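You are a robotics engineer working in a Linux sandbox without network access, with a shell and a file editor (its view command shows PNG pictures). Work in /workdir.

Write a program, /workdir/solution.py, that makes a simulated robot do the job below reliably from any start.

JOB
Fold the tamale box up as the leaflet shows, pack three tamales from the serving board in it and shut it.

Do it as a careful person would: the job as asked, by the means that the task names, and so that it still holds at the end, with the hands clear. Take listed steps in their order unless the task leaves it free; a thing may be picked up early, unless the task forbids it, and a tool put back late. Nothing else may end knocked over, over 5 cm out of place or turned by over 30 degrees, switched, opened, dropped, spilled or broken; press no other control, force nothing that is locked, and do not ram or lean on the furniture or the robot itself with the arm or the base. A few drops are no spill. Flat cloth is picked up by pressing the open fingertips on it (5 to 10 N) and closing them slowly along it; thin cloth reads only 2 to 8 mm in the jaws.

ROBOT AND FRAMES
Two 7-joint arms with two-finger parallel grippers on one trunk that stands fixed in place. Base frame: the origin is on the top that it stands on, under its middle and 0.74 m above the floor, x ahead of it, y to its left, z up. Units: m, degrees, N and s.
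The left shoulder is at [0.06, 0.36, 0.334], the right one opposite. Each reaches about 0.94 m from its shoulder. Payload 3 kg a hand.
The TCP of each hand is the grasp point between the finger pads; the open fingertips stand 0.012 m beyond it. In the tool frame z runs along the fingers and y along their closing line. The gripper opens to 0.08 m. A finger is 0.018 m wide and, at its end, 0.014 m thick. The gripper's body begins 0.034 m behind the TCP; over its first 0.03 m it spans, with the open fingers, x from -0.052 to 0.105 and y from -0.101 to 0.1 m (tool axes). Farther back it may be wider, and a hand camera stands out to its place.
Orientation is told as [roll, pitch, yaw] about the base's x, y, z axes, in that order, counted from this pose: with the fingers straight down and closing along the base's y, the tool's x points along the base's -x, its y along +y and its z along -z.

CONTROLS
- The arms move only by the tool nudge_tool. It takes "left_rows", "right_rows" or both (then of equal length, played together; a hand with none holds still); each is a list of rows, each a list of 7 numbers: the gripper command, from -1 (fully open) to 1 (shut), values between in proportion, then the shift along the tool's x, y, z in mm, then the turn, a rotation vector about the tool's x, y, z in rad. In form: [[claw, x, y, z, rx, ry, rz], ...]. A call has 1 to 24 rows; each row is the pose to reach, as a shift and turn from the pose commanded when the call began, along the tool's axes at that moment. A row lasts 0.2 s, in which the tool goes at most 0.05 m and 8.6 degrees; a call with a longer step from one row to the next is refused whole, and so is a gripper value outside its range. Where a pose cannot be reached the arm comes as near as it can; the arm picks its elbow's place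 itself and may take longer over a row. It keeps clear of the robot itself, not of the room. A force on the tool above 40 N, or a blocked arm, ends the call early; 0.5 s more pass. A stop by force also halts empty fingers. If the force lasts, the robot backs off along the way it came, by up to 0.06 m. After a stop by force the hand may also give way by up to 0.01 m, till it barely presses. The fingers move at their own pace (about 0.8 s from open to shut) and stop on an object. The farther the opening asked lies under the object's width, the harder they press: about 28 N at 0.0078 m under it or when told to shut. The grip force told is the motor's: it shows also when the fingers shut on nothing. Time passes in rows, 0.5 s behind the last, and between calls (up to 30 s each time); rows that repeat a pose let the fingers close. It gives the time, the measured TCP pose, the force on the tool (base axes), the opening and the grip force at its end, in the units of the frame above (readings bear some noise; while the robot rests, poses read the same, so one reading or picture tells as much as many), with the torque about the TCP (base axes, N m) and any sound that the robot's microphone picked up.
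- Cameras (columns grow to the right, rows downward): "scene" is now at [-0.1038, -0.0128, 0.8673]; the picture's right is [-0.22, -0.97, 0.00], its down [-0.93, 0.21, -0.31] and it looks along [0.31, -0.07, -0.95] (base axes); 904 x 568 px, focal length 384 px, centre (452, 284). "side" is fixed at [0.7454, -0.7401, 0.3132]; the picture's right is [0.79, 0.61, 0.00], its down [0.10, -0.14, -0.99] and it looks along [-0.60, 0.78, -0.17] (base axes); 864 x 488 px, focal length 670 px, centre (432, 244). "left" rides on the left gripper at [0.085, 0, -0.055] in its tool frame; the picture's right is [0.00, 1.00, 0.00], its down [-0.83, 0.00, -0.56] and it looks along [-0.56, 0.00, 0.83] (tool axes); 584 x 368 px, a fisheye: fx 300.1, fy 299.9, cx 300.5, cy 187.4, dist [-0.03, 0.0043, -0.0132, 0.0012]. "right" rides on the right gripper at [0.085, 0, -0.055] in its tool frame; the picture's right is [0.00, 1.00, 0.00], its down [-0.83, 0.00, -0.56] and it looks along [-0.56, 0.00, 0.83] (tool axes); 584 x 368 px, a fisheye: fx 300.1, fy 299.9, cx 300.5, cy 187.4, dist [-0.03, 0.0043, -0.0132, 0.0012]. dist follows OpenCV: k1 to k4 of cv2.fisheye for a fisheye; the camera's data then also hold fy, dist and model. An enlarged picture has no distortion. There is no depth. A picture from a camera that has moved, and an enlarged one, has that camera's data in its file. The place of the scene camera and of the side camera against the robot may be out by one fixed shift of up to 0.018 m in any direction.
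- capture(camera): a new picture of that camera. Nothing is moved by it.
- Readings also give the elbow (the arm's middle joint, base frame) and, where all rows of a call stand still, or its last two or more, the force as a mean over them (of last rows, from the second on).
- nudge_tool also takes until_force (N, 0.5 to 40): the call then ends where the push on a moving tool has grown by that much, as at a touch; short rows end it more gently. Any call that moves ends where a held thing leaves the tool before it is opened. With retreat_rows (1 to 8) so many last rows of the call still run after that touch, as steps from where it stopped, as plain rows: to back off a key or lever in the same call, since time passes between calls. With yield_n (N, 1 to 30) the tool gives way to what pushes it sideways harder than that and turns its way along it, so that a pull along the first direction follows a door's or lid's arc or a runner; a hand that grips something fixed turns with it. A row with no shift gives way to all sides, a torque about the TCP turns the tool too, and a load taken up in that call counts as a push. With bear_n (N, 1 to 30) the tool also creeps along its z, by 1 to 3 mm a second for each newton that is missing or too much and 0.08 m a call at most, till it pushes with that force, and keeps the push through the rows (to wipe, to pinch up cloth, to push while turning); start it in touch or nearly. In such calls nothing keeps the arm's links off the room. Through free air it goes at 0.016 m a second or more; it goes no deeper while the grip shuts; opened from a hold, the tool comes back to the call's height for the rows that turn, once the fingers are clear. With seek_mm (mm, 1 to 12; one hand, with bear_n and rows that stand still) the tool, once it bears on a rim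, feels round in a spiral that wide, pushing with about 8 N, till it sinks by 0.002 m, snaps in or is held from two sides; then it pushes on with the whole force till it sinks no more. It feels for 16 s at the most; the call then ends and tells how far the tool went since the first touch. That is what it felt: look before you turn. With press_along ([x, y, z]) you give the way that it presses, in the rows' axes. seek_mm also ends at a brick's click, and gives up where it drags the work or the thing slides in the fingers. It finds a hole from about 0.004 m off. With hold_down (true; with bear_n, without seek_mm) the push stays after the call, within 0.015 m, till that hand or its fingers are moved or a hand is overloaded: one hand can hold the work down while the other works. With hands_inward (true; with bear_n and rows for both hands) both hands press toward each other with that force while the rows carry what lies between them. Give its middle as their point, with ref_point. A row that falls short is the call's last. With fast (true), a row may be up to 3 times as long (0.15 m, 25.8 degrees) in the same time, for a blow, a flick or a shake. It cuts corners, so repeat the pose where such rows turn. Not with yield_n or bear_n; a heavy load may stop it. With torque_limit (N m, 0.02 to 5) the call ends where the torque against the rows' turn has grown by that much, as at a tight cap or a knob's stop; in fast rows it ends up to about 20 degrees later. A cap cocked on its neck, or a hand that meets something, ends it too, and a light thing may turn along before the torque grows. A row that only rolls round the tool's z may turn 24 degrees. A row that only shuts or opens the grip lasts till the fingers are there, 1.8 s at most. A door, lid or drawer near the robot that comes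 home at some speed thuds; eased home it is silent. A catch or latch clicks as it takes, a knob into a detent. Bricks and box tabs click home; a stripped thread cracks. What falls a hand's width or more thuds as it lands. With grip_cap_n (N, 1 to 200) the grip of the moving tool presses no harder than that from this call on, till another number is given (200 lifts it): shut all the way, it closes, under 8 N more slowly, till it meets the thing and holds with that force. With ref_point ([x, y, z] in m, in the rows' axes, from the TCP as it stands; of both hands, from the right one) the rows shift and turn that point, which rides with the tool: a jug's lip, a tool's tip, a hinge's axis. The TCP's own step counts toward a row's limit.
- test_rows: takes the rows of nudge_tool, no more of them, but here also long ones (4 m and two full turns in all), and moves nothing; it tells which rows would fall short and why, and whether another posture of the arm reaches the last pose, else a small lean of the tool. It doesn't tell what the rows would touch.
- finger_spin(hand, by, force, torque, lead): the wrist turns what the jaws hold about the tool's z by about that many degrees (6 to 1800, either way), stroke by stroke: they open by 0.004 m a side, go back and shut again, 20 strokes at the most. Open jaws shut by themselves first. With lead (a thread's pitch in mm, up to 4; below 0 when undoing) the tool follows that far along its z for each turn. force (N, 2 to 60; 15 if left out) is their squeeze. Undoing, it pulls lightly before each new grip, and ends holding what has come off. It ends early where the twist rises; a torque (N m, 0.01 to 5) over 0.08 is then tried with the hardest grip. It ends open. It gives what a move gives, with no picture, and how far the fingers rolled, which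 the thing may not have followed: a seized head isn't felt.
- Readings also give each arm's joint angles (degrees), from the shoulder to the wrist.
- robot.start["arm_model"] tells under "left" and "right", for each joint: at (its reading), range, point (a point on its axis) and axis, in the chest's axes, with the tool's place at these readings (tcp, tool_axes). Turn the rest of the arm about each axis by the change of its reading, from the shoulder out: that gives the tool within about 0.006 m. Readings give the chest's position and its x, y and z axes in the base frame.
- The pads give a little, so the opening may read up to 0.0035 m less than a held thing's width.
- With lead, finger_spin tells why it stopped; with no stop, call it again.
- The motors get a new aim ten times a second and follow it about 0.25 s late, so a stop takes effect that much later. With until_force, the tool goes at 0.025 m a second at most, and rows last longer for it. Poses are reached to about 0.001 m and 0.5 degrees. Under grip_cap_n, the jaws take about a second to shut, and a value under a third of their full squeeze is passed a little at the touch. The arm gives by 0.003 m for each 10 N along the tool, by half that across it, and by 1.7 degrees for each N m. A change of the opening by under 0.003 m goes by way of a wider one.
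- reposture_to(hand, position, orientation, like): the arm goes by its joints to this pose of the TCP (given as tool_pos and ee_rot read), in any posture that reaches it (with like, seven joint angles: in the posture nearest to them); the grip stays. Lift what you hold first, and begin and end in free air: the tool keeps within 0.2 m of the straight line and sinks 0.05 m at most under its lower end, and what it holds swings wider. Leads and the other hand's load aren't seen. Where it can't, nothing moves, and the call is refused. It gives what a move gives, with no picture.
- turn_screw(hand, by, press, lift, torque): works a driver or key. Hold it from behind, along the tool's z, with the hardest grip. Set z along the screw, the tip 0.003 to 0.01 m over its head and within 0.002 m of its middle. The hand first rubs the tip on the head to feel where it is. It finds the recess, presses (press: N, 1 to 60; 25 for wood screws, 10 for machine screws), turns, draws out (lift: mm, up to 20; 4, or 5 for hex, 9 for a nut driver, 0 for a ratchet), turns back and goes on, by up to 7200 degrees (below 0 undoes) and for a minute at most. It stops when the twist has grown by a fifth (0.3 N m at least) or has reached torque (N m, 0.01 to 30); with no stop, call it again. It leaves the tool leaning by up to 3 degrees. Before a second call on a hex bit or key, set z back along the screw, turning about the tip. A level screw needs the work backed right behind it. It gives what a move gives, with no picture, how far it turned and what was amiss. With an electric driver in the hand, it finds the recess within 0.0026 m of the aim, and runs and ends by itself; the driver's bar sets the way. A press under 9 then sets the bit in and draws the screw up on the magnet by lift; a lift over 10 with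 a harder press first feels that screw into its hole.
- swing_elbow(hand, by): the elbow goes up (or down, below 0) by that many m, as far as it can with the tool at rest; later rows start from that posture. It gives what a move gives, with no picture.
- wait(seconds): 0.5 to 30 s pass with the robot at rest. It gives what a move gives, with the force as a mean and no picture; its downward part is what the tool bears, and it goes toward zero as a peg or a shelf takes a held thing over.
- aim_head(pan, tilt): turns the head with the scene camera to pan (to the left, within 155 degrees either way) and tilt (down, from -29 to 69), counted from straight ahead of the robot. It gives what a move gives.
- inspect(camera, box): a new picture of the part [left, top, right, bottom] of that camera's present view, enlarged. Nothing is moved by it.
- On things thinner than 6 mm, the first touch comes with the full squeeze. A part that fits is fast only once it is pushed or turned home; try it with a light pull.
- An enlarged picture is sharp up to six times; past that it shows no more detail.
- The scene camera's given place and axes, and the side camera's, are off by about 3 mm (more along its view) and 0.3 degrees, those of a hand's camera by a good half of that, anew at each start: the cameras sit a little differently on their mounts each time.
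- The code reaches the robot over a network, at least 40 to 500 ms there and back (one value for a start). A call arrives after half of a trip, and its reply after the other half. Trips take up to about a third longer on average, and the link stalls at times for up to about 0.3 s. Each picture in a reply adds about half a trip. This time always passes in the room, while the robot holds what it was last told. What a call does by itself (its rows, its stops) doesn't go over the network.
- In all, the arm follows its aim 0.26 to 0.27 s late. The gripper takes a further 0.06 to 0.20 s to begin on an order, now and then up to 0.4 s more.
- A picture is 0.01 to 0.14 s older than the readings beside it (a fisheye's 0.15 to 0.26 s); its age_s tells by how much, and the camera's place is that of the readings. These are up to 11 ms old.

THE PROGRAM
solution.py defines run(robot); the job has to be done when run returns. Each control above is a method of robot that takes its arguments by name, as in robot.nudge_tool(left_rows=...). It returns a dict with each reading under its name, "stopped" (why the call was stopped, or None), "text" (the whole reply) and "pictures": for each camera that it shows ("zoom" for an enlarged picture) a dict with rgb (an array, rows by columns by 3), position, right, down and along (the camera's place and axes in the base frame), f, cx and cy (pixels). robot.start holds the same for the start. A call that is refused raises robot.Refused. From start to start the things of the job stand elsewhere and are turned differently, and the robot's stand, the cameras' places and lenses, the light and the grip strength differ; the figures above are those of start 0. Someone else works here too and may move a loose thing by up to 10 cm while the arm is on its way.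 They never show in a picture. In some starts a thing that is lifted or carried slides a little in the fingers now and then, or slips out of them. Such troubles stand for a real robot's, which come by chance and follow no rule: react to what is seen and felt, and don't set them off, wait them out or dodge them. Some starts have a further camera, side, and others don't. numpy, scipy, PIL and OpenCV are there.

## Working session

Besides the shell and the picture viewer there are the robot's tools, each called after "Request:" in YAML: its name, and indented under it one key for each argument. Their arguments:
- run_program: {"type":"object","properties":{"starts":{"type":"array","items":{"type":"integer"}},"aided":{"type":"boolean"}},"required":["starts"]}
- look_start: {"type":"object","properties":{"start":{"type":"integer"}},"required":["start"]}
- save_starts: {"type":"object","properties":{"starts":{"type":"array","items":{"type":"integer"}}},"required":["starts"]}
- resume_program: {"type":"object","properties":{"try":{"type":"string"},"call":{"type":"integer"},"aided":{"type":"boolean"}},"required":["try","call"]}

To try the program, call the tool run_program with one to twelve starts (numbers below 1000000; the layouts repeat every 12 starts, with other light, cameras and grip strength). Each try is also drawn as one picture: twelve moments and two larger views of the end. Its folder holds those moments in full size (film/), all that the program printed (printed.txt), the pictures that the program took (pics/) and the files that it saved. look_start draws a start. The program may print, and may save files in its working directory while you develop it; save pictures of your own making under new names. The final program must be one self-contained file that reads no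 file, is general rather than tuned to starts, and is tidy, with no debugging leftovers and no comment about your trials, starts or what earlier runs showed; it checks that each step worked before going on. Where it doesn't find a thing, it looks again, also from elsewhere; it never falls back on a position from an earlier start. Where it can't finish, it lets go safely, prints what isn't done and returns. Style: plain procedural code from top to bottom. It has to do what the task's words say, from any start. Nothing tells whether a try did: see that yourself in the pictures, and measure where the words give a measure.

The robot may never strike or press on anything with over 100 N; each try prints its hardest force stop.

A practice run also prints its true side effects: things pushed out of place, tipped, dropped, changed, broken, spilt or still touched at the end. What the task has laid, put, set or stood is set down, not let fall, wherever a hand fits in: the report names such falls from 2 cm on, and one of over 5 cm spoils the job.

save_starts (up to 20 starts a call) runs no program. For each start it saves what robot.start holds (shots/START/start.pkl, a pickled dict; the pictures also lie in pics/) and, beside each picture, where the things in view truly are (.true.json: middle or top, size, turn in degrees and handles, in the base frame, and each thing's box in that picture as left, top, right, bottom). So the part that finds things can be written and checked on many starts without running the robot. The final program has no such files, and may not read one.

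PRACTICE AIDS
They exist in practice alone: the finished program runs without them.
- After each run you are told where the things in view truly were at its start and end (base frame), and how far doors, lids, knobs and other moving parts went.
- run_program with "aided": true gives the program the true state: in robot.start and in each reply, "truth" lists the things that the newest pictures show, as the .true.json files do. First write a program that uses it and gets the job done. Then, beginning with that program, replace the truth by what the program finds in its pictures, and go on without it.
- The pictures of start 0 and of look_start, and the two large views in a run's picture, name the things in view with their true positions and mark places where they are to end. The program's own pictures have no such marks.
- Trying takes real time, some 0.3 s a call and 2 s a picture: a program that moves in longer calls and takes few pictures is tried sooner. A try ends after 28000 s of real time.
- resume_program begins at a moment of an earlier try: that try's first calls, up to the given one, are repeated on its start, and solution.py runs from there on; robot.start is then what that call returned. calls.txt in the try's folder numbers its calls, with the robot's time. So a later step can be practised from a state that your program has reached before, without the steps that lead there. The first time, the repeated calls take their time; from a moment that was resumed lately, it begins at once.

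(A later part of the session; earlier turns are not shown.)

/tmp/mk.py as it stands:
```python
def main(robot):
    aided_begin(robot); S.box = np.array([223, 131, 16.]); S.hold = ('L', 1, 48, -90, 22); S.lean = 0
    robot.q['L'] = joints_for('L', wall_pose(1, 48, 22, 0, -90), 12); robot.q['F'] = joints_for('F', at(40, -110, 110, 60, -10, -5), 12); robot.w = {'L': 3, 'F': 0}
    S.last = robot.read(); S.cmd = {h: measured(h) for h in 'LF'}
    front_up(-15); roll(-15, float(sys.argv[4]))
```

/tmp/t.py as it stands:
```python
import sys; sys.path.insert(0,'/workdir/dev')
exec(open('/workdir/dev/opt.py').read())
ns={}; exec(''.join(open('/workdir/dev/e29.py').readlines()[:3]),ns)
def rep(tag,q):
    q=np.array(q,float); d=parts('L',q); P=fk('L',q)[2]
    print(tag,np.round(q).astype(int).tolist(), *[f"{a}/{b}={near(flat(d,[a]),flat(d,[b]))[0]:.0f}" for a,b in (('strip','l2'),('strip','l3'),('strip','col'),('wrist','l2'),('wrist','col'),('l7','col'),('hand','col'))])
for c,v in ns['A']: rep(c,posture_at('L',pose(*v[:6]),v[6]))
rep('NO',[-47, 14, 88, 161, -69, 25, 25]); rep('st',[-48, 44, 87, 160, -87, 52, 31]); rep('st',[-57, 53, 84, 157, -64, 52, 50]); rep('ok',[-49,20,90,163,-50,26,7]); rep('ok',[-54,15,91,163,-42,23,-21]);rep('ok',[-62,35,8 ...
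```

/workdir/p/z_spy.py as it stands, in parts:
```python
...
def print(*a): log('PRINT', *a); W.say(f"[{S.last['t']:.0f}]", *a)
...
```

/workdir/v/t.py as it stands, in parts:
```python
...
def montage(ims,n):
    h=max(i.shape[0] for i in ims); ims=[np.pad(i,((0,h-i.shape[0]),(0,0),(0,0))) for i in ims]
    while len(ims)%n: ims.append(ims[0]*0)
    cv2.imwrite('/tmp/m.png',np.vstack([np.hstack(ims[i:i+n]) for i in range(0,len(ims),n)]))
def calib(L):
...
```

```bash
cd /workdir/runs/093_start106/pics && python3 - <<'P'
import cv2,numpy as np
rows=[]
for a in (163,171,203,292,320):
    ims=[cv2.imread(f'{a}_zoom.png'),cv2.imread(f'{a+1}_left.png'),cv2.imread(f'{a+2}_right.png')]
    ims=[cv2.resize(i,(int(i.shape[1]*330/i.shape[0]),330)) for i in ims]
    r=np.hstack(ims); cv2.putText(r,str(a),(5,20),0,0.7,(0,255,255),2); rows.append(r)
cv2.imwrite('/tmp/m.png',np.vstack(rows))
P
cat /workdir/v/t.py
```

```text
import pickle,sys,glob,time,collections
exec(''.join(open('/workdir/p/'+f).read() for f in ('a_motion.py','b_vision.py','c_track.py')))
exec(open('/workdir/v/truth.py').read())
S.robot=SimpleNamespace(start=pickle.load(open('/workdir/shots/0/start.pkl','rb')))
def loadrun(run): return pickle.load(open(f'/workdir/runs/{run}/looks.pkl','rb'))
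def setlook(l):
    global measured,reading
    S.mirror=l['m']; S.M=np.diag([1.,l['m'],1])
    measured=lambda h:l['tool'][h]
    reading=lambda h,k:l['q'][h] if k=='joint angles' else l['w'][h]/1000
def views_of(l,cams='SLF'):
    setlook(l); return [make_view(c,{**p,'rgb':cv2.imdecode(p['rgb'],1)}) for c,p in l['pics'].items() if c in cams]
def draw(view,box,w=900,caps=True):
    im=np.ascontiguousarray(view.data['rgb'][...,::-1]); k=w/im.shape[1]
    if caps:
        h,ww=im.shape[:2]; d=view.data; u,v=np.meshgrid((np.arange(0,ww,4)-d['cx'])/d['f'],(np.arange(0,h,4)-d['cy'])/d['f']); r=np.hypot(u,v)+1e-9
        ray=unit((np.stack([u/r*np.sin(r),v/r*np.sin(r),np.cos(r)],2) if d.get('model') else np.stack([u,v,u*0+1],2))@view.axes.T)
        hid=cv2.resize(hidden(view,view.eye+ray*np.where(ray[...,2:]<-.05,view.eye[2]/-np.minimum(ray[...,2:],-.05),2000)).astype(np.uint8),(ww,h))>0
        im[hid]=im[hid]*0.8+np.array([50,0,0])
    im=cv2.resize(im,None,fx=k,fy=k,interpolation=cv2.INTER_AREA)
    if box:
        keep,points,out=silhouette(view,frames(box),3); offset,clear,_=edge_offsets(view,points,out,2)
        for p,o,c in zip((pixels(view,points)+.5)*k-.5,offset,clear):
            if np.isfinite(c): cv2.circle(im,tuple(np.int32(p*16)),20,(0,255,0) if abs(o)<1.5 and c>.5 else (0,0,255),-1,cv2.LINE_AA,4)
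    return im
def montage(ims,n):
    h=max(i.shape[0] for i in ims); ims=[np.pad(i,((0,h-i.shape[0]),(0,0),(0,0))) for i in ims]
    while len(ims)%n: ims.append(ims[0]*0)
    cv2.imwrite('/tmp/m.png',np.vstack([np.hstack(ims[i:i+n]) for i in range(0,len(ims),n)]))
def calib(L):
    S.seats={c:np.zeros(6) for c in 'SLF'}
    vs=[v for l in L[:4] for v in views_of(l)]; T=truth_of(L[0]['truth'],L[0]['m'],truth_of(L[2]['truth'],L[0]['m']))
    b=search(vs[0],{**dict.fromkeys((*POSE,*PANELS),0.),'x':200,'y':100},160,45)
    b=fit(vs[:1],b,dict(x=20,y=20,yaw=5))[0]
    bh=fit(vs[1:],b,dict(x=30,y=30,yaw=5),spans=(25,18,12,8,5,3))[0]
    S.seats['S'][:2]+=[bh['x']-b['x'],bh['y']-b['y']]; correct(vs[0])
    return vs,fit(vs,bh,dict(x=20,y=20,yaw=5),spans=(6,4,3,2,2,2),cameras='SLF')[0],T
```

View /tmp/m.png

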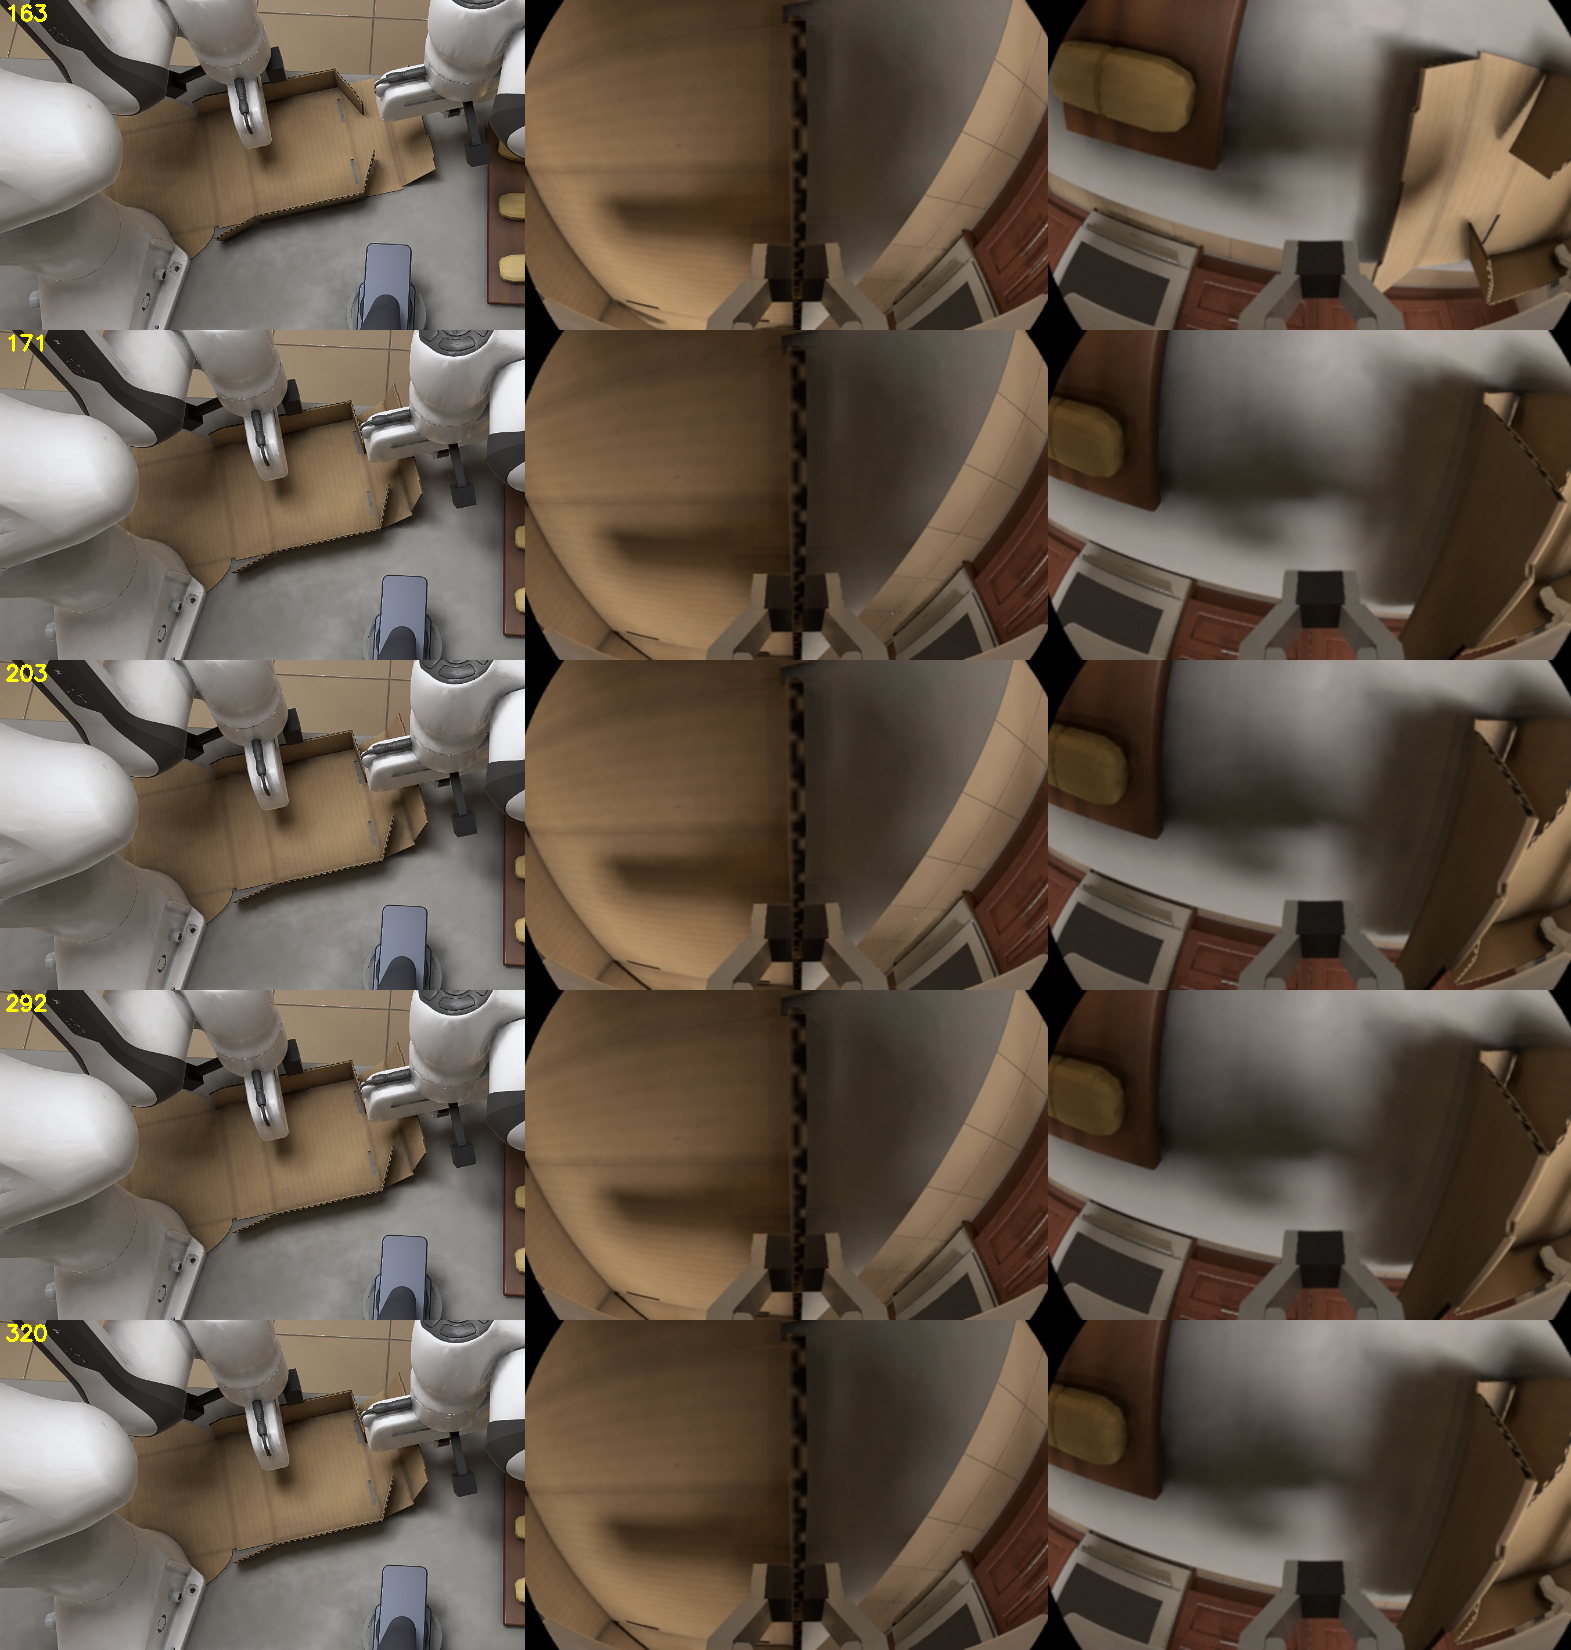

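```bash
cd /workdir && ls pics dev | head -60 | tr '\n' ' '; cat p/z_spy.py; cat dg.sh
```

```text
dev: base.py e1.py e10.py e11.py e12.py e13.py e14.py e15.py e16.py e17.py e18.py e19.py e2.py e20.py e21.py e22.py e23.py e24.py e25.py e26.py e27.py e28.py e29.py e3.py e30.py e31.py e32.py e33.py e34.py e35.py e36.py e37.py e38.py e39.py e4.py e40.py e41.py e5.py e6.py e7.py e8.py e9.py kin.py last.sh lib0.py lib1.py m.py mock.py mont.py ops.py ops_old.py ops_old2.py opt.py r1.py r2.py s1.py s2.py s3.py s4.py 

# ================================================================ PRACTICE WRAPPER (not part of the final program)
import pickle, sys, time, copy, traceback
exec(open('/workdir/v/truth.py').read())
W = SimpleNamespace(truth={}, T=None, looks=[], states=[], seen={}, say=print, step='survey', notes=[])
RESUME = None
def log(*a): open('log.txt', 'a').write(' '.join(map(str, a)) + '\n')
def print(*a): log('PRINT', *a); W.say(f"[{S.last['t']:.0f}]", *a)
class Spy:
    def __init__(s, robot): s.r = robot; s.Refused = robot.Refused; s.start = {'arm_model': pickle.load(open('/workdir/shots/0/start.pkl', 'rb'))['arm_model'], **robot.start}; s.note(robot.start)
    def note(s, r):
        tr = r.get('truth')
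        if not tr: return
        W.fresh = {t['name'] for t in tr}
        for t in tr: W.truth[t['name']] = t
        W.tam = [t for t in tr if t['name'] == 'tamale']
    def __getattr__(s, name):
        def call(**kw):
            try: r = getattr(s.r, name)(**kw)
            except s.Refused as e: log('   REFUSED', name, str(e)[:120]); raise
            s.note(r)
            if r.get('stopped') and 'as much as was asked' not in r['stopped']: log('   STOP', r['stopped'][8:110])
            for k in r:
                if 'out of reach' in k: log('   SHORT', k[:5], str(r[k])[:120])
            if r.get('heard'): log('   HEARD', r['heard'][:60])
            return r
        return call
def true_box(exact=False):
    return truth_of([t for t in W.truth.values() if not exact or t['name'] in W.fresh or t['name'] == 'tamale box'], S.mirror, truth_of(W.truth.values(), S.mirror, exact=False), exact) if 'tamale box' in W.truth else None
def short(k): return k.replace('near', 'N').replace('far', 'F').replace('_front_ear', 'fe').replace('_back_ear', 'be').replace('_wing', 'w')
def state():
    T = true_box()
    if not T: return ''
    out = [f'{short(k)}={T[k]:.0f}' for k in PANELS if abs(T[k]) > 1.5 and (abs(T[k] - W.seen.get(k, 0)) > 1.5)]
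    W.seen.update({k: T[k] for k in PANELS if abs(T[k] - W.seen.get(k, 0)) > 1.5})
    for k in ('box leaflet', 'serving board'):
        if k in W.truth:
            c = 1000 * np.array(W.truth[k]['centre'])
            if np.abs(c - W.seen.setdefault(k, c)).max() > 1.5: out.append(f'MOVED {k} {r1(c - W.seen[k])}'); W.seen[k] = c
    for t in getattr(W, 'tam', []):
        c = 1000 * np.array(t['centre']) * [1, S.mirror, 1]; old = W.seen.setdefault('tams', [])
        if c[2] < 30 and c[1] < -125 and not any(np.abs(c - o).max() < 3 for o in old): old.append(c); out.append('TAM ' + i3(c))
    return ' '.join(out) + f" box={T['x']:.0f},{T['y']:.0f},{T['yaw']:.0f}" + (f" up={T['up']:.0f}" if T['up'] > 2 else '') + (f" tilt={T['tilt']}" if T['tilt'] else '')
def caller():
    f = sys._getframe(2)
    while f.f_code.co_name in ('move_one', 'grip', 'move', 'go', 'aside', 'lift', 'carry', 'spied_move', 'spied_go'): f = f.f_back
    return f'{f.f_code.co_name}:{f.f_lineno}'
def i3(v): return ','.join(f'{x:.0f}' for x in v)
_move, _go, _make_view, _locate, _has_moved, _measure, _find_tamales, _find_leaflet, _achieve, _run, _calibrate = move, go, make_view, locate, has_moved, measure, find_tamales, find_leaflet, achieve, run, calibrate
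def spied_move(**kw):
    tag = caller()
    try: _move(**kw)
    finally: log(f"{tag} t={S.last['t']:.0f}", *[f"{h}={i3(tip(measured(h)))} f={i3(force(h))} w={opening(h):.1f}" for h in 'LF' if kw.get(h)], '|', state())
def spied_go(hand, goal, elbow):
    tag = caller(); like = joints_for(hand, goal, elbow)
    try: _go(hand, goal, elbow)
    finally:
        q = np.array(reading(hand, 'joint angles'))
        log(f"{tag} t={S.last['t']:.0f} go {hand}", f'POSTURE {i3(like)} is {i3(q)}' if np.abs(q - like).max() > 15 else '', '|', state())
move, go = spied_move, spied_go
def make_view(camera, data):
    W.looks.append(dict(tag=W.step, pics={camera: {**data, 'rgb': cv2.imencode('.png', data['rgb'])[1]}}, truth=list(W.truth.values()), tam=getattr(W, 'tam', []), m=S.mirror, box=dict(S.box), seats=copy.deepcopy(S.seats), t=S.last['t'], hold=copy.copy(S.hold),
                        q={h: np.array(reading(h, 'joint angles')) for h in 'LF'}, tool={h: measured(h) for h in 'LF'}, w={h: opening(h) for h in 'LF'}))
    return _make_view(camera, data)
def versus(box, creases=()):
    T = true_box(True)
    if not T: return 'at ' + r1([box[k] for k in POSE]) + ' ' + ' '.join(f'{short(k)}={box[k]:.0f}' for k in creases)
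    return 'err ' + r1([box[k] - T[k] for k in POSE[:5 if S.hold else 3]]) + ' ' + ' '.join(f'{short(k)}={box[k]:.0f}({T[k]:.0f})' for k in creases)
def measure(views, guess, creases=(), off=15, **spread):
    t = time.process_time(); box, share = _measure(views, guess, creases, off, **spread)
    log(f"   measure #{len(W.looks) - 1} {''.join(v.camera for v in views)} share={share:.2f}", versus(box, creases), f'cpu={time.process_time() - t:.1f}'); return box, share
def calibrate(views):
    ok = _calibrate(views); log('   calibrate', ok, versus(S.box), r1(S.seats['S'])); return ok
def has_moved(hand):
    r = _has_moved(hand)
    if r: print('(moved)', W.step)
    return r
def find_leaflet(views):
    r = _find_leaflet(views); log('   leaflet', r and r1(r)); return r
def find_tamales(view, *a):
    r = _find_tamales(view, *a); log(f'   tamales #{len(W.looks) - 1}', *map(i3, r), '| true', *[i3([1000 * t['centre'][0], 1000 * S.mirror * t['centre'][1], (S.mirror * t['yaw'] + 90) % 180 - 90, 1000 * t['centre'][2]]) for t in getattr(W, 'tam', [])]); return r
_fit_tamale = fit_tamale
def fit_tamale(*a):
    r = _fit_tamale(*a); log('   fit', r1(r[0]), round(r[1], 3)); return r
def achieve(what, step, least):
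    W.step = what; log('==', what, f"t={S.last['t']}")
    W.states.append((what, S.last['t'], copy.deepcopy({k: v for k, v in vars(S).items() if k not in ('robot', 'last')}))); W.states[-1][2]['scene'] = SimpleNamespace(**{**vars(S.scene), 'light': 0, 'red': 0, 'tint': 0, 'data': {**S.scene.data, 'rgb': np.zeros((*S.scene.data['rgb'].shape[:2], 0))}})
    _achieve(what, step, least)
def run(robot):
    global survey
    if RESUME:
        what, t, saved = [s for s in pickle.load(open(f'/workdir/runs/{RESUME[0]}/states.pkl', 'rb')) if s[0] == RESUME[1]][0]
        del STEPS[:[s[0] for s in STEPS].index(what)]
        if len(RESUME) > 2: del STEPS[RESUME[2]:]
        def survey(): vars(S).update(saved)
    try: _run(Spy(robot))
    except Exception: log(traceback.format_exc()); W.say(traceback.format_exc()[-700:])
    finally:
        pickle.dump(W.looks, open('looks.pkl', 'wb')); pickle.dump(W.states, open('states.pkl', 'wb'))
        W.seen = {}; log('END', state())
#!/bin/bash
# digest of anomalies: dg.sh 085
for d in runs/$1_*; do echo "## $d"; grep -E "^==|PRINT|STOP|SHORT|REFUSED|POSTURE|MOVED|HEARD t|Traceback" $d/log.txt | grep -v "held thing" | sed -E 's/; the commanded.*//; s/reposture_to //; s/\| .*(MOVED [a-z ]*\[[^]]*\]).*/\1/; s/ +/ /g; s/^ SHORT (.....) row [0-9]+ \(row [0-9]+:/SHORT \1/' | awk '/^==/{s=$0;next}{if(s){print s;s=""};print "  " substr($0,1,120)}' | uniq | head -${2:-22}; done
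```

```bash
cd /workdir && python3 - <<'P'
import cv2,json,numpy as np,glob
for f in sorted(glob.glob('runs/093_start10[345]/pics/00[0-9]_*.png'))[:30]: print(f,cv2.imread(f).shape)
P
ls runs | head -12 | tr '\n' ' '; ls /tmp/*.png
```

```text
runs/093_start103/pics/000_left.png (368, 584, 3)
runs/093_start103/pics/000_right.png (368, 584, 3)
runs/093_start103/pics/000_scene.png (568, 904, 3)
runs/093_start103/pics/000_side.png (488, 864, 3)
runs/093_start103/pics/003_scene.png (568, 904, 3)
runs/093_start103/pics/004_zoom.png (568, 904, 3)
runs/093_start103/pics/005_zoom.png (568, 904, 3)
runs/093_start103/pics/006_right.png (368, 584, 3)
runs/093_start103/pics/009_left.png (368, 584, 3)
runs/093_start104/pics/000_left.png (368, 584, 3)
runs/093_start104/pics/000_right.png (368, 584, 3)
runs/093_start104/pics/000_scene.png (568, 904, 3)
runs/093_start104/pics/000_side.png (488, 864, 3)
runs/093_start104/pics/003_scene.png (568, 904, 3)
runs/093_start104/pics/004_zoom.png (568, 904, 3)
runs/093_start104/pics/005_zoom.png (568, 904, 3)
runs/093_start104/pics/006_right.png (368, 584, 3)
runs/093_start104/pics/009_left.png (368, 584, 3)
runs/093_start105/pics/000_left.png (368, 584, 3)
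runs/093_start105/pics/000_right.png (368, 584, 3)
runs/093_start105/pics/000_scene.png (568, 904, 3)
runs/093_start105/pics/000_side.png (488, 864, 3)
runs/093_start105/pics/003_scene.png (568, 904, 3)
runs/093_start105/pics/004_zoom.png (568, 904, 3)
runs/093_start105/pics/005_zoom.png (568, 904, 3)
runs/093_start105/pics/006_right.png (368, 584, 3)
runs/093_start105/pics/008_left.png (368, 584, 3)
002_start8 003_start8 004_start0 005_start0 006_start0 007_start0 008_start0 009_start0 010_start0 010_start3 010_start9 011_start0 /tmp/m.png
/tmp/m0.png
/tmp/m1.png
/tmp/m2.png
```

```bash
cd /workdir && python3 - <<'P'
import cv2,json,numpy as np,glob
# leaflet lying flat in layout 10: unwarp from scene picture
f='runs/093_start107/pics/003_scene'
im=cv2.imread(f+'.png'); 
c=im[380:568,230:620]; c=cv2.rotate(c,cv2.ROTATE_180); c=cv2.resize(c,None,fx=3,fy=3,interpolation=cv2.INTER_CUBIC)
fs=sorted(glob.glob('runs/093_start105/pics/0[01][0-9]_*.png')); print(fs)
b=cv2.imread('runs/093_start105/pics/000_side.png')
b=cv2.resize(b,(1170,int(1170*488/864)))
cv2.imwrite('/tmp/m.png',np.vstack([c,b]))
P
ls runs/002_start8/ runs/002_start8/pics runs/003_start8/pics | head -40 | tr '\n' ' '
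```

```text
['runs/093_start105/pics/000_left.png', 'runs/093_start105/pics/000_right.png', 'runs/093_start105/pics/000_scene.png', 'runs/093_start105/pics/000_side.png', 'runs/093_start105/pics/003_scene.png', 'runs/093_start105/pics/004_zoom.png', 'runs/093_start105/pics/005_zoom.png', 'runs/093_start105/pics/006_right.png', 'runs/093_start105/pics/008_left.png', 'runs/093_start105/pics/011_left.png', 'runs/093_start105/pics/015_right.png']
runs/002_start8/: calls.txt film film.png pics printed.txt solution.py  runs/002_start8/pics: 000_left.json 000_left.png 000_right.json 000_right.png 000_scene.json 000_scene.png 000_side.json 000_side.png 001_zoom.json 001_zoom.png 002_zoom.json 002_zoom.png 003_zoom.json 003_zoom.png 004_zoom.json 004_zoom.png 005_zoom.json 005_zoom.png 006_zoom.json 006_zoom.png 007_zoom.json 007_zoom.png 008_zoom.json 008_zoom.png 009_zoom.json 009_zoom.png  runs/003_start8/pics: 000_left.json 000_left.png 000_right.json 
```

View /tmp/m.png

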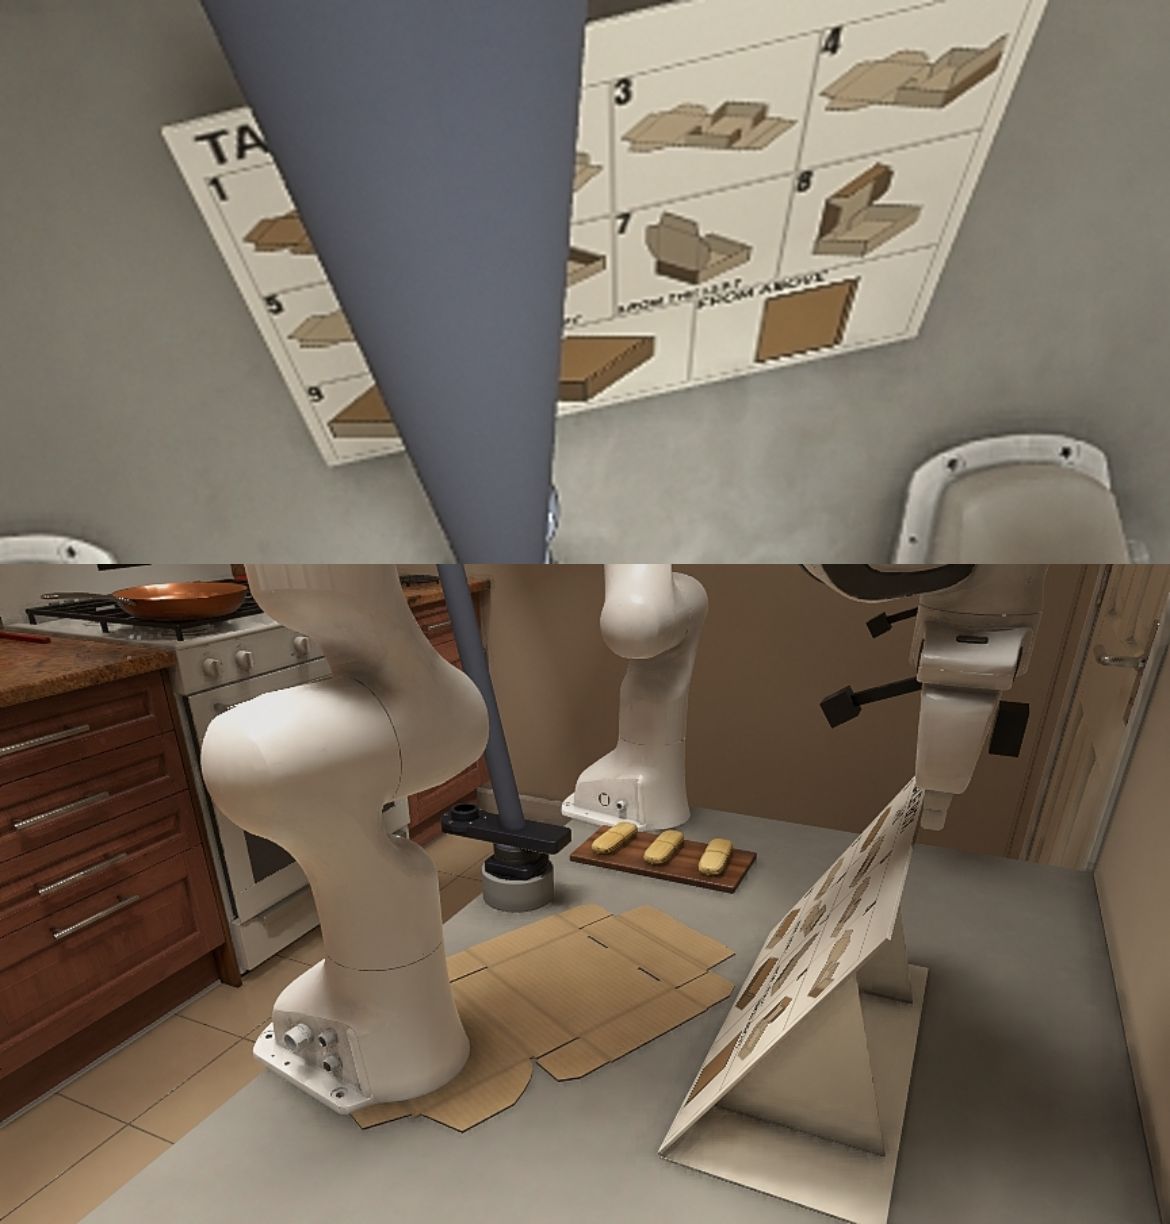

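```bash
cd /workdir && cp -r p p_a && cat v/mock2.py v/mk.py; cat dev/kin.py; cat v/truth.py
```

```text
"""kinematic dry run of the final code with stubbed vision"""
import sys,pickle; sys.path.insert(0,'/workdir/dev')
import mock, numpy as np
from scipy.spatial.transform import Rotation as Rot
def between(a, b, t): return a[0] + (b[0] - a[0]) * t, a[1] @ Rot.from_rotvec(Rot.from_matrix(a[1].T @ b[1]).as_rotvec() * t).as_matrix()
mock.between=between; mock.DOWN=np.diag([-1.,1,-1])
exec(open('/tmp/final.py').read())
robot=mock.Mock(372); robot.start['arm_model']=pickle.load(open('/workdir/shots/0/start.pkl','rb'))['arm_model']
def caller():
    f = sys._getframe(2)
    while f.f_code.co_name in ('move_one', 'grip', 'move', 'go', 'aside', 'lift', 'carry'): f = f.f_back
    return f'{f.f_code.co_name}:{f.f_lineno}'
_move,_go=move,go
def move(**k):
    _move(**k); bad=robot.report()
    if bad: print(caller(),bad)
def go(*a):
    _go(*a); bad=robot.report()
    if bad: print(caller(),'go',bad)
def find_blank(): place((139,133,6))
look=close_look=lambda *a:None
calibrate=lambda v:True
LEAF=[None,(340,200,0)]
find_leaflet=lambda v:LEAF.pop()
def locate(*a): pass
follow_slip=locate
has_moved=lambda h:False
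_opening=opening
def opening(h):
    w=_opening(h); return 33.5 if abs(w-24)<.01 else max(w,2.6)
TAM=[({1,-1,0},[]),({1,-1},[(14,-195,5)]),({1},[(155,-195,0)]),(set(),[(235,-195,0)])]
sort_tamales=lambda v:TAM.pop()
fit_tamale=lambda v,x,y,yaw:((x,y,22,yaw,0),.1)
find_tamales=lambda v,x,y,r:[(x,y,0)]
def bear(h,n): move_one(h,[shifted(S.aim[h],z=-3)])
_achieve=achieve
def achieve(what,step,least):
    print('==',what,int(robot.t)); S.clicks=2; _achieve(what,step,least)
    if len(sys.argv)>1 and sys.argv[1]=='letgo': print('  let_go'); let_go()
run(robot)
"""harness: kinematic run of single steps"""
import sys,pickle; sys.path.insert(0,'/workdir/dev')
import mock, numpy as np
from scipy.spatial.transform import Rotation as Rot
def between(a, b, t): return a[0] + (b[0] - a[0]) * t, a[1] @ Rot.from_rotvec(Rot.from_matrix(a[1].T @ b[1]).as_rotvec() * t).as_matrix()
mock.between=between; mock.DOWN=np.diag([-1.,1,-1]); mock.print=lambda *a:None
SRC=open('/tmp/final.py').read()
def fresh(subs=(),box=(176,-22,-3),**angles):
    src=SRC
    for a,b in subs:
        assert a in src,a
        src=src.replace(a,b)
    g={}; exec(src,g); S=g['S']
    robot=mock.Mock(365); robot.start['arm_model']=pickle.load(open('/workdir/shots/0/start.pkl','rb'))['arm_model']
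    S.robot,S.last,S.hold,S.clicks=robot,robot.start,None,2
    S.box=dict.fromkeys((*g['POSE'],*g['PANELS']),0.0); S.box.update(angles); g['place'](box); g['set_mirror'](1)
    g.update(look=lambda *a:None,close_look=lambda *a:None,locate=lambda *a:None,follow_slip=lambda *a:None,has_moved=lambda h:False)
    o=g['opening']; g['opening']=lambda h:33.5 if abs(o(h)-24)<.01 else max(o(h),2.6)
    g['bear']=lambda h,n:None
    g['aside']('L'); g['aside']('F'); robot.report()
    return g,robot
def worst(robot,keys=None):
    w=robot.worst; robot.worst={}
    return ' '.join(f"{k}={v[0]:.0f}({v[1]})" for k,v in w.items() if v[0]<mock.LIMIT.get(k,mock.LIMIT.get(k[1:]))+8)
"""offline arm model in the canonical frame (mm). L = left arm, F = right arm (family B)"""
import numpy as np, pickle
from scipy.spatial.transform import Rotation as Rot
from scipy.optimize import least_squares
exec(open('/workdir/dev/base.py').read())
AM = pickle.load(open('/workdir/shots/0/start.pkl', 'rb'))['arm_model']
ARM = {'L': AM['left'], 'F': AM['right']}
LO, HI = np.array(ARM['L']['range']).T
def rodr(a, t):
    K = np.array([[0, -a[2], a[1]], [a[2], 0, -a[0]], [-a[1], a[0], 0]]); return np.eye(3) + np.sin(t) * K + (1 - np.cos(t)) * K @ K
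def fk(h, q):
    m = ARM[h]; R = np.eye(3); t = np.zeros(3); P = []; A = []
    for i in range(7):
        p = np.array(m['point'][i]) * 1000 + [0, 0, 334]; a = np.array(m['axis'][i]); a = a / np.linalg.norm(a)
        P.append(R @ p + t); A.append(R @ a)
        Ri = rodr(a, np.radians(q[i] - m['at'][i]))
        t = t + R @ (p - Ri @ p); R = R @ Ri
    return R @ (np.array(m['tcp']) * 1000 + [0, 0, 334]) + t, R @ np.array(m['tool_axes']).T, np.array(P), np.array(A)
def jac(h, q):
    p, R, P, A = fk(h, q)
    return p, R, np.vstack([np.cross(A, p - P).T / 1000, A.T])
def ik(h, goal, q, n=40):
    q = np.array(q, float)
    for k in range(n):
        p, R, J = jac(h, q)
        e = np.r_[(goal[0] - p) / 1000, Rot.from_matrix(goal[1] @ R.T).as_rotvec()]
        if np.linalg.norm(e) < 1e-4: return q
        d = J.T @ np.linalg.solve(J @ J.T + 1e-5 * np.eye(6), e)
        q += np.degrees(d * min(1, 0.4 / np.abs(d).max()))
    return None
def manifold(h, goal, q0, step=4, n=150):
    """self-motion curve through the solution nearest q0"""
    q = ik(h, goal, q0, 200); out = []
    if q is None: return out
    for sgn in (1, -1):
        c = q.copy(); prev = None; part = []
        for k in range(n):
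            v = np.linalg.svd(jac(h, c)[2])[2][-1]
            v = v * (np.sign(v[2]) * sgn if prev is None else np.sign(v @ prev)); prev = v
            c = ik(h, goal, c + step * v)
            if c is None or np.abs(c[[0, 2, 4]]).max() > 175: break
            part.append(c)
        out = part[::-1] + [q] + out if sgn < 0 else part
    return out
def margin(q): return np.minimum(q - LO, HI - q).min()
def box_pts(lo, hi, s=9):
    g = np.stack(np.meshgrid(*[np.linspace(a, b, max(2, int((b - a) / s) + 1)) for a, b in zip(lo, hi)]), -1).reshape(-1, 3)
    return g[((g == lo) | (g == hi)).any(1)]
def hand_pts(w=0):
    parts = [box_pts([-22, -100, -60], [22, 100, -34]), box_pts([-28, -100, -100], [28, 100, -60]), box_pts([-52, -14, -78], [-22, 14, -44]),
             box_pts([-11, -12, -22], [11, 12, 0]) @ rot(Y, -34).T + [85, 0, -55], np.linspace([25, 0, -85], [85, 0, -60], 8)]
    for s in (1, -1): parts += [box_pts([-9, w / 2, -8], [9, w / 2 + 14, 12], 5) * [1, s, 1], box_pts([-10, w / 2, -34], [10, w / 2 + 25, -22], 6) * [1, s, 1]]
    return np.vstack(parts)
def spheres(h, q):
    p, R, P, A = fk(h, q); out = []
    def cap(a, b, r): out.extend([np.r_[x, r] for x in np.linspace(a, b, max(2, int(np.linalg.norm(b - a) / 25)))])
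    u = (P[2] - P[1]) / np.linalg.norm(P[2] - P[1]); f = A[4] * np.sign(A[4] @ (P[4] - P[3]))
    cap(P[0] - [0, 0, 330], P[0], 60); cap(P[1] - 60 * A[1], P[1] + 60 * A[1], 60); cap(P[1], P[2] - 70 * u, 60)
    cap(P[3] - 55 * A[3], P[3] + 55 * A[3], 58); cap(P[4] - 310 * f, P[4] - 210 * f, 58)
    side = -A[5] if h == 'L' else A[5]
    cap(P[4] - 200 * f + 70 * side, P[4] - 60 * f + 80 * side, 28); cap(P[4] + 70 * side, P[4] - 10 * side, 50)
    z = R[:, 2]; cap(p - 260 * z, p - 140 * z, 44)
    return np.array(out)
POLE = np.array([np.r_[x, 13] for x in np.linspace([0, 0, 0], [-120, -10, 850], 40)])
def dist(a, b): return (np.linalg.norm(a[:, None, :3] - b[None, :, :3], axis=2) - a[:, None, 3] - b[None, :, 3]).min()
def body(h, q, w=0):
    p, R = fk(h, q)[:2]; H = hand_pts(w) @ R.T + p
    return np.vstack([spheres(h, q), np.c_[H, np.zeros(len(H))]])
def leaflet(b, foot=315):
    ok = (b[:, 2] - b[:, 3] < 265) & (b[:, 1] + b[:, 3] > -20)
    return (((foot + 0.5 * b[ok, 2] - b[ok, 0]) / 1.118) - b[ok, 3]).min()
NOM = {'L': [40, 0, 0, 150, 0, 30, 40], 'F': [40, 0, 0, 150, 0, 30, 40]}
def scan(h, goal, q0=None, every=6):
    for q in manifold(h, goal, q0 or NOM[h])[::every]:
        if margin(q) > 0:
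            P = fk(h, q)[2]; b = body(h, q)
            print(np.round(q).astype(int), 'm %.0f' % margin(q), 'E', np.round(P[3]).astype(int), 'W', np.round(P[4]).astype(int), 'pole %.0f leaf %.0f' % (dist(b, POLE), leaflet(b)))
def r1(v): return '[' + ' '.join(f'{x:.1f}' for x in v) + ']'
PIV={k:np.array([*v,1.5]) for k,v in {'floor':(0,0),'far':(86.5,0),'near':(-86.5,0),'front':(0,-74),'back':(0,74),'rim':(0,-127.1),'inner':(0,-133.9),'lid':(0,127),'flap':(0,265.2),'far_wing':(82,196.2),'near_wing':(-82,196.2),'far_front_ear':(113.7,-70.7),'near_front_ear':(-113.7,-70.7),'far_back_ear':(113.7,70.7),'near_back_ear':(-113.7,70.7)}.items()}
def truth_of(truth,m,prev=None,exact=True):
    b=dict(prev or dict.fromkeys((*POSE,*PANELS,'tilt'),0.)); near,far=('left','right') if m>0 else ('right','left'); piv={}
    for t in truth:
        n=t['name']
        if n=='tamale box': b.update(x=1000*t['centre'][0],y=1000*m*t['centre'][1],yaw=((t['yaw'] if m>0 else 180-t['yaw'])+180)%360-180,up=max(0,1000*t['centre'][2]-2),tilt=t['tilt']); piv['floor']=1000*np.array(t['centre'])*[1,m,1]
        elif 'now' in t and n.startswith('tamale box '):
            k=n[11:].replace(near,'near').replace(far,'far').replace(' side','').replace('wall top','rim').replace(' wall','').replace('lid ','').replace(' ','_'); b[k]=t['now']; piv[k]=1000*np.array(t['pivot'])*[1,m,1]
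    if exact and 'floor' in piv and len(piv)>2:
        idx={k:i for i,k in enumerate(PANELS)}; flat=b['tilt']<1
        def res(v):
            R,t=frames({**b,**dict(zip(POSE,v))}); return np.r_[np.concatenate([(R[idx[k]]@PIV[k]+t[idx[k]]-p)*(1 if flat or k in('floor','far','near','front','back') else .5) for k,p in piv.items()]),v[4]*(30 if flat else 0.02),v[3]*(30 if flat and b['up']<1 else 0)]
        b.update(zip(POSE,least_squares(res,[b['x'],b['y'],b['yaw'],b['up'],0],xtol=1e-4,diff_step=1e-4).x))
    return b
```

```bash
cd /workdir && ls runs | tail -n 32 | tr '\n' ' '; f=$(ls -d runs/088_* | sed -n 4p); echo $f; grep -v "^   measure" $f/log.txt | awk '/== raise the near wall/,/== crease the front/' | cut -c1-150 | head -70
```

```text
087_start71 087_start74 088_start47 088_start71 088_start72 088_start73 088_start75 088_start76 088_start78 088_start79 088_start80 088_start81 088_start82 088_start86 089_start73 090_start80 091_start80 091_start82 092_start80 092_start82 093_start100 093_start101 093_start102 093_start103 093_start104 093_start105 093_start106 093_start107 093_start108 093_start109 093_start110 093_start111 runs/088_start73
== raise the near wall t=137.3
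raise_near_wall:1102 t=139 F=65,-381,189 f=-0,0,0 w=0.0 |  box=211,136,9
raise_near_wall:1103 t=144 go F  |  box=211,136,9
raise_near_wall:1104 t=145 F=-155,-14,29 f=-0,-1,1 w=0.0 |  box=211,136,9
raise_near_wall:1105 t=146 L=130,33,270 f=0,-0,0 w=35.6 |  box=211,136,9
raise_near_wall:1106 t=148 go L  |  box=211,136,9
rest_on:833 t=151 L=61,-11,12 f=-0,-0,-0 w=35.6 |  box=211,136,9
rest_on:834 t=152 L=59,-10,4 f=3,-0,6 w=35.8 | F=63 box=210,135,9
skim_table:848 t=153 F=-155,-14,13 f=0,-0,-0 w=0.0 |  box=210,135,9
skim_table:849 t=155 F=-154,-14,4 f=-0,0,0 w=0.0 |  box=210,135,9
   STOP in row 6 (left hand): the force on the tool passed its limit at 40 N (the readings are from after the 
skim_table:851 t=157 F=-154,-15,3 f=0,-1,0 w=0.0 |  box=210,135,9
bear:843 t=159 L=59,-10,3 f=1,4,20 w=35.7 |  box=210,135,9
raise_panel:876 t=162 F=-149,-16,3 f=-11,0,0 w=0.0 |  box=211,135,9
raise_panel:882 t=164 F=-148,-16,3 f=-14,-2,3 w=0.0 |  box=212,135,9
raise_panel:886 t=168 F=-117,-15,43 f=-7,-1,8 w=0.0 | N=64 box=213,135,9
raise_panel:888 t=170 F=-151,-15,29 f=0,-1,-0 w=0.0 | N=30 box=213,135,9
raise_panel:889 t=172 F=-151,-15,8 f=-0,0,1 w=0.0 |  box=212,135,9
raise_panel:891 t=177 F=-83,-15,29 f=-4,-0,0 w=0.1 | N=115 box=212,135,9
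raise_panel:894 t=182 F=-58,-16,23 f=-11,-7,13 w=0.0 | N=150 Nfe=-39 Nbe=-39 box=212,135,9
raise_panel:901 t=186 F=-122,-15,77 f=-0,-1,0 w=0.0 | N=80 Nfe=-18 Nbe=-18 box=212,135,9
raise_near_wall:1109 t=188 go F  |  box=212,135,9
raise_near_wall:1110 t=191 go F  |  box=212,135,9
raise_near_wall:1111 t=193 L=60,-11,21 f=-1,0,0 w=35.4 |  box=210,135,9
raise_near_wall:1112 t=194 L=65,-36,96 f=1,1,0 w=35.4 |  box=210,135,9
raise_near_wall:1113 t=197 go L  |  box=210,135,9
== fold the front ears in t=196.7
pinch:921 t=199 L=131,35,270 f=0,0,0 w=71.5 |  box=210,135,9
pinch:922 t=202 go L  |  box=210,135,9
pinch:924 t=206 L=88,49,20 f=1,-0,-0 w=71.5 |  box=210,135,9
pinch:926 t=207 L=85,49,21 f=0,-0,-0 w=23.5 |  box=197,132,9
pinch:927 t=211 L=84,49,23 f=-0,0,-0 w=3.0 | F=99 box=211,135,9
fold_front_ears:1143 t=214 L=86,47,24 f=0,0,0 w=3.0 | F=89 box=199,85,-3
fold_ear:1005 t=215 F=152,-310,190 f=0,0,0 w=40.1 |  box=199,85,-3
fold_ear:1006 t=218 go F  |  box=199,85,-3
fold_ear:1009 t=220 F=89,-108,10 f=1,1,10 w=39.6 |  box=199,85,-3
fold_ear:1010 t=224 F=24,-93,24 f=-1,-1,0 w=40.0 | Ffe=79 box=199,86,-3
fold_ear:1011 t=226 F=21,-56,30 f=-0,-1,-0 w=39.8 | Ffe=133 box=199,85,-3
fold_ear:1013 t=229 F=41,-109,82 f=-0,-0,1 w=40.1 | Ffe=68 box=199,85,-3
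fold_front_ears:1146 t=233 L=83,47,24 f=-0,-0,2 w=3.4 | F=93 front=-2 box=226,146,16 tilt=1
fold_ear:1005 t=233 F=-40,-168,82 f=0,0,0 w=40.1 |  box=226,146,16 tilt=1
fold_ear:1006 t=235 go F  |  box=225,146,16 tilt=1
fold_ear:1009 t=237 F=-106,-107,18 f=-0,-0,0 w=40.1 |  box=225,146,16 tilt=1
fold_ear:1010 t=241 F=-24,-92,33 f=0,0,0 w=40.1 | Nfe=80 rim=2 box=226,145,16 tilt=1
fold_ear:1011 t=243 F=-21,-54,41 f=0,-0,0 w=40.0 | Nfe=125 box=225,145,16 tilt=1
fold_ear:1013 t=246 F=-44,-106,91 f=-0,-0,1 w=40.1 | Nfe=64 box=225,146,16 tilt=1
fold_front_ears:1148 t=248 go F  | front=-4 box=225,146,16 tilt=1
hold_for_front:1133 t=250 L=86,48,23 f=-0,0,3 w=2.2 | F=90 box=227,130,16
bear:843 t=252 L=86,48,22 f=0,1,16 w=2.2 |  box=227,130,16
hold_for_front:1136 t=253 F=-14,-133,100 f=-0,0,-0 w=0.0 |  box=227,130,16
hold_for_front:1137 t=255 go F  |  box=227,130,16
== crease the front t=254.7
```

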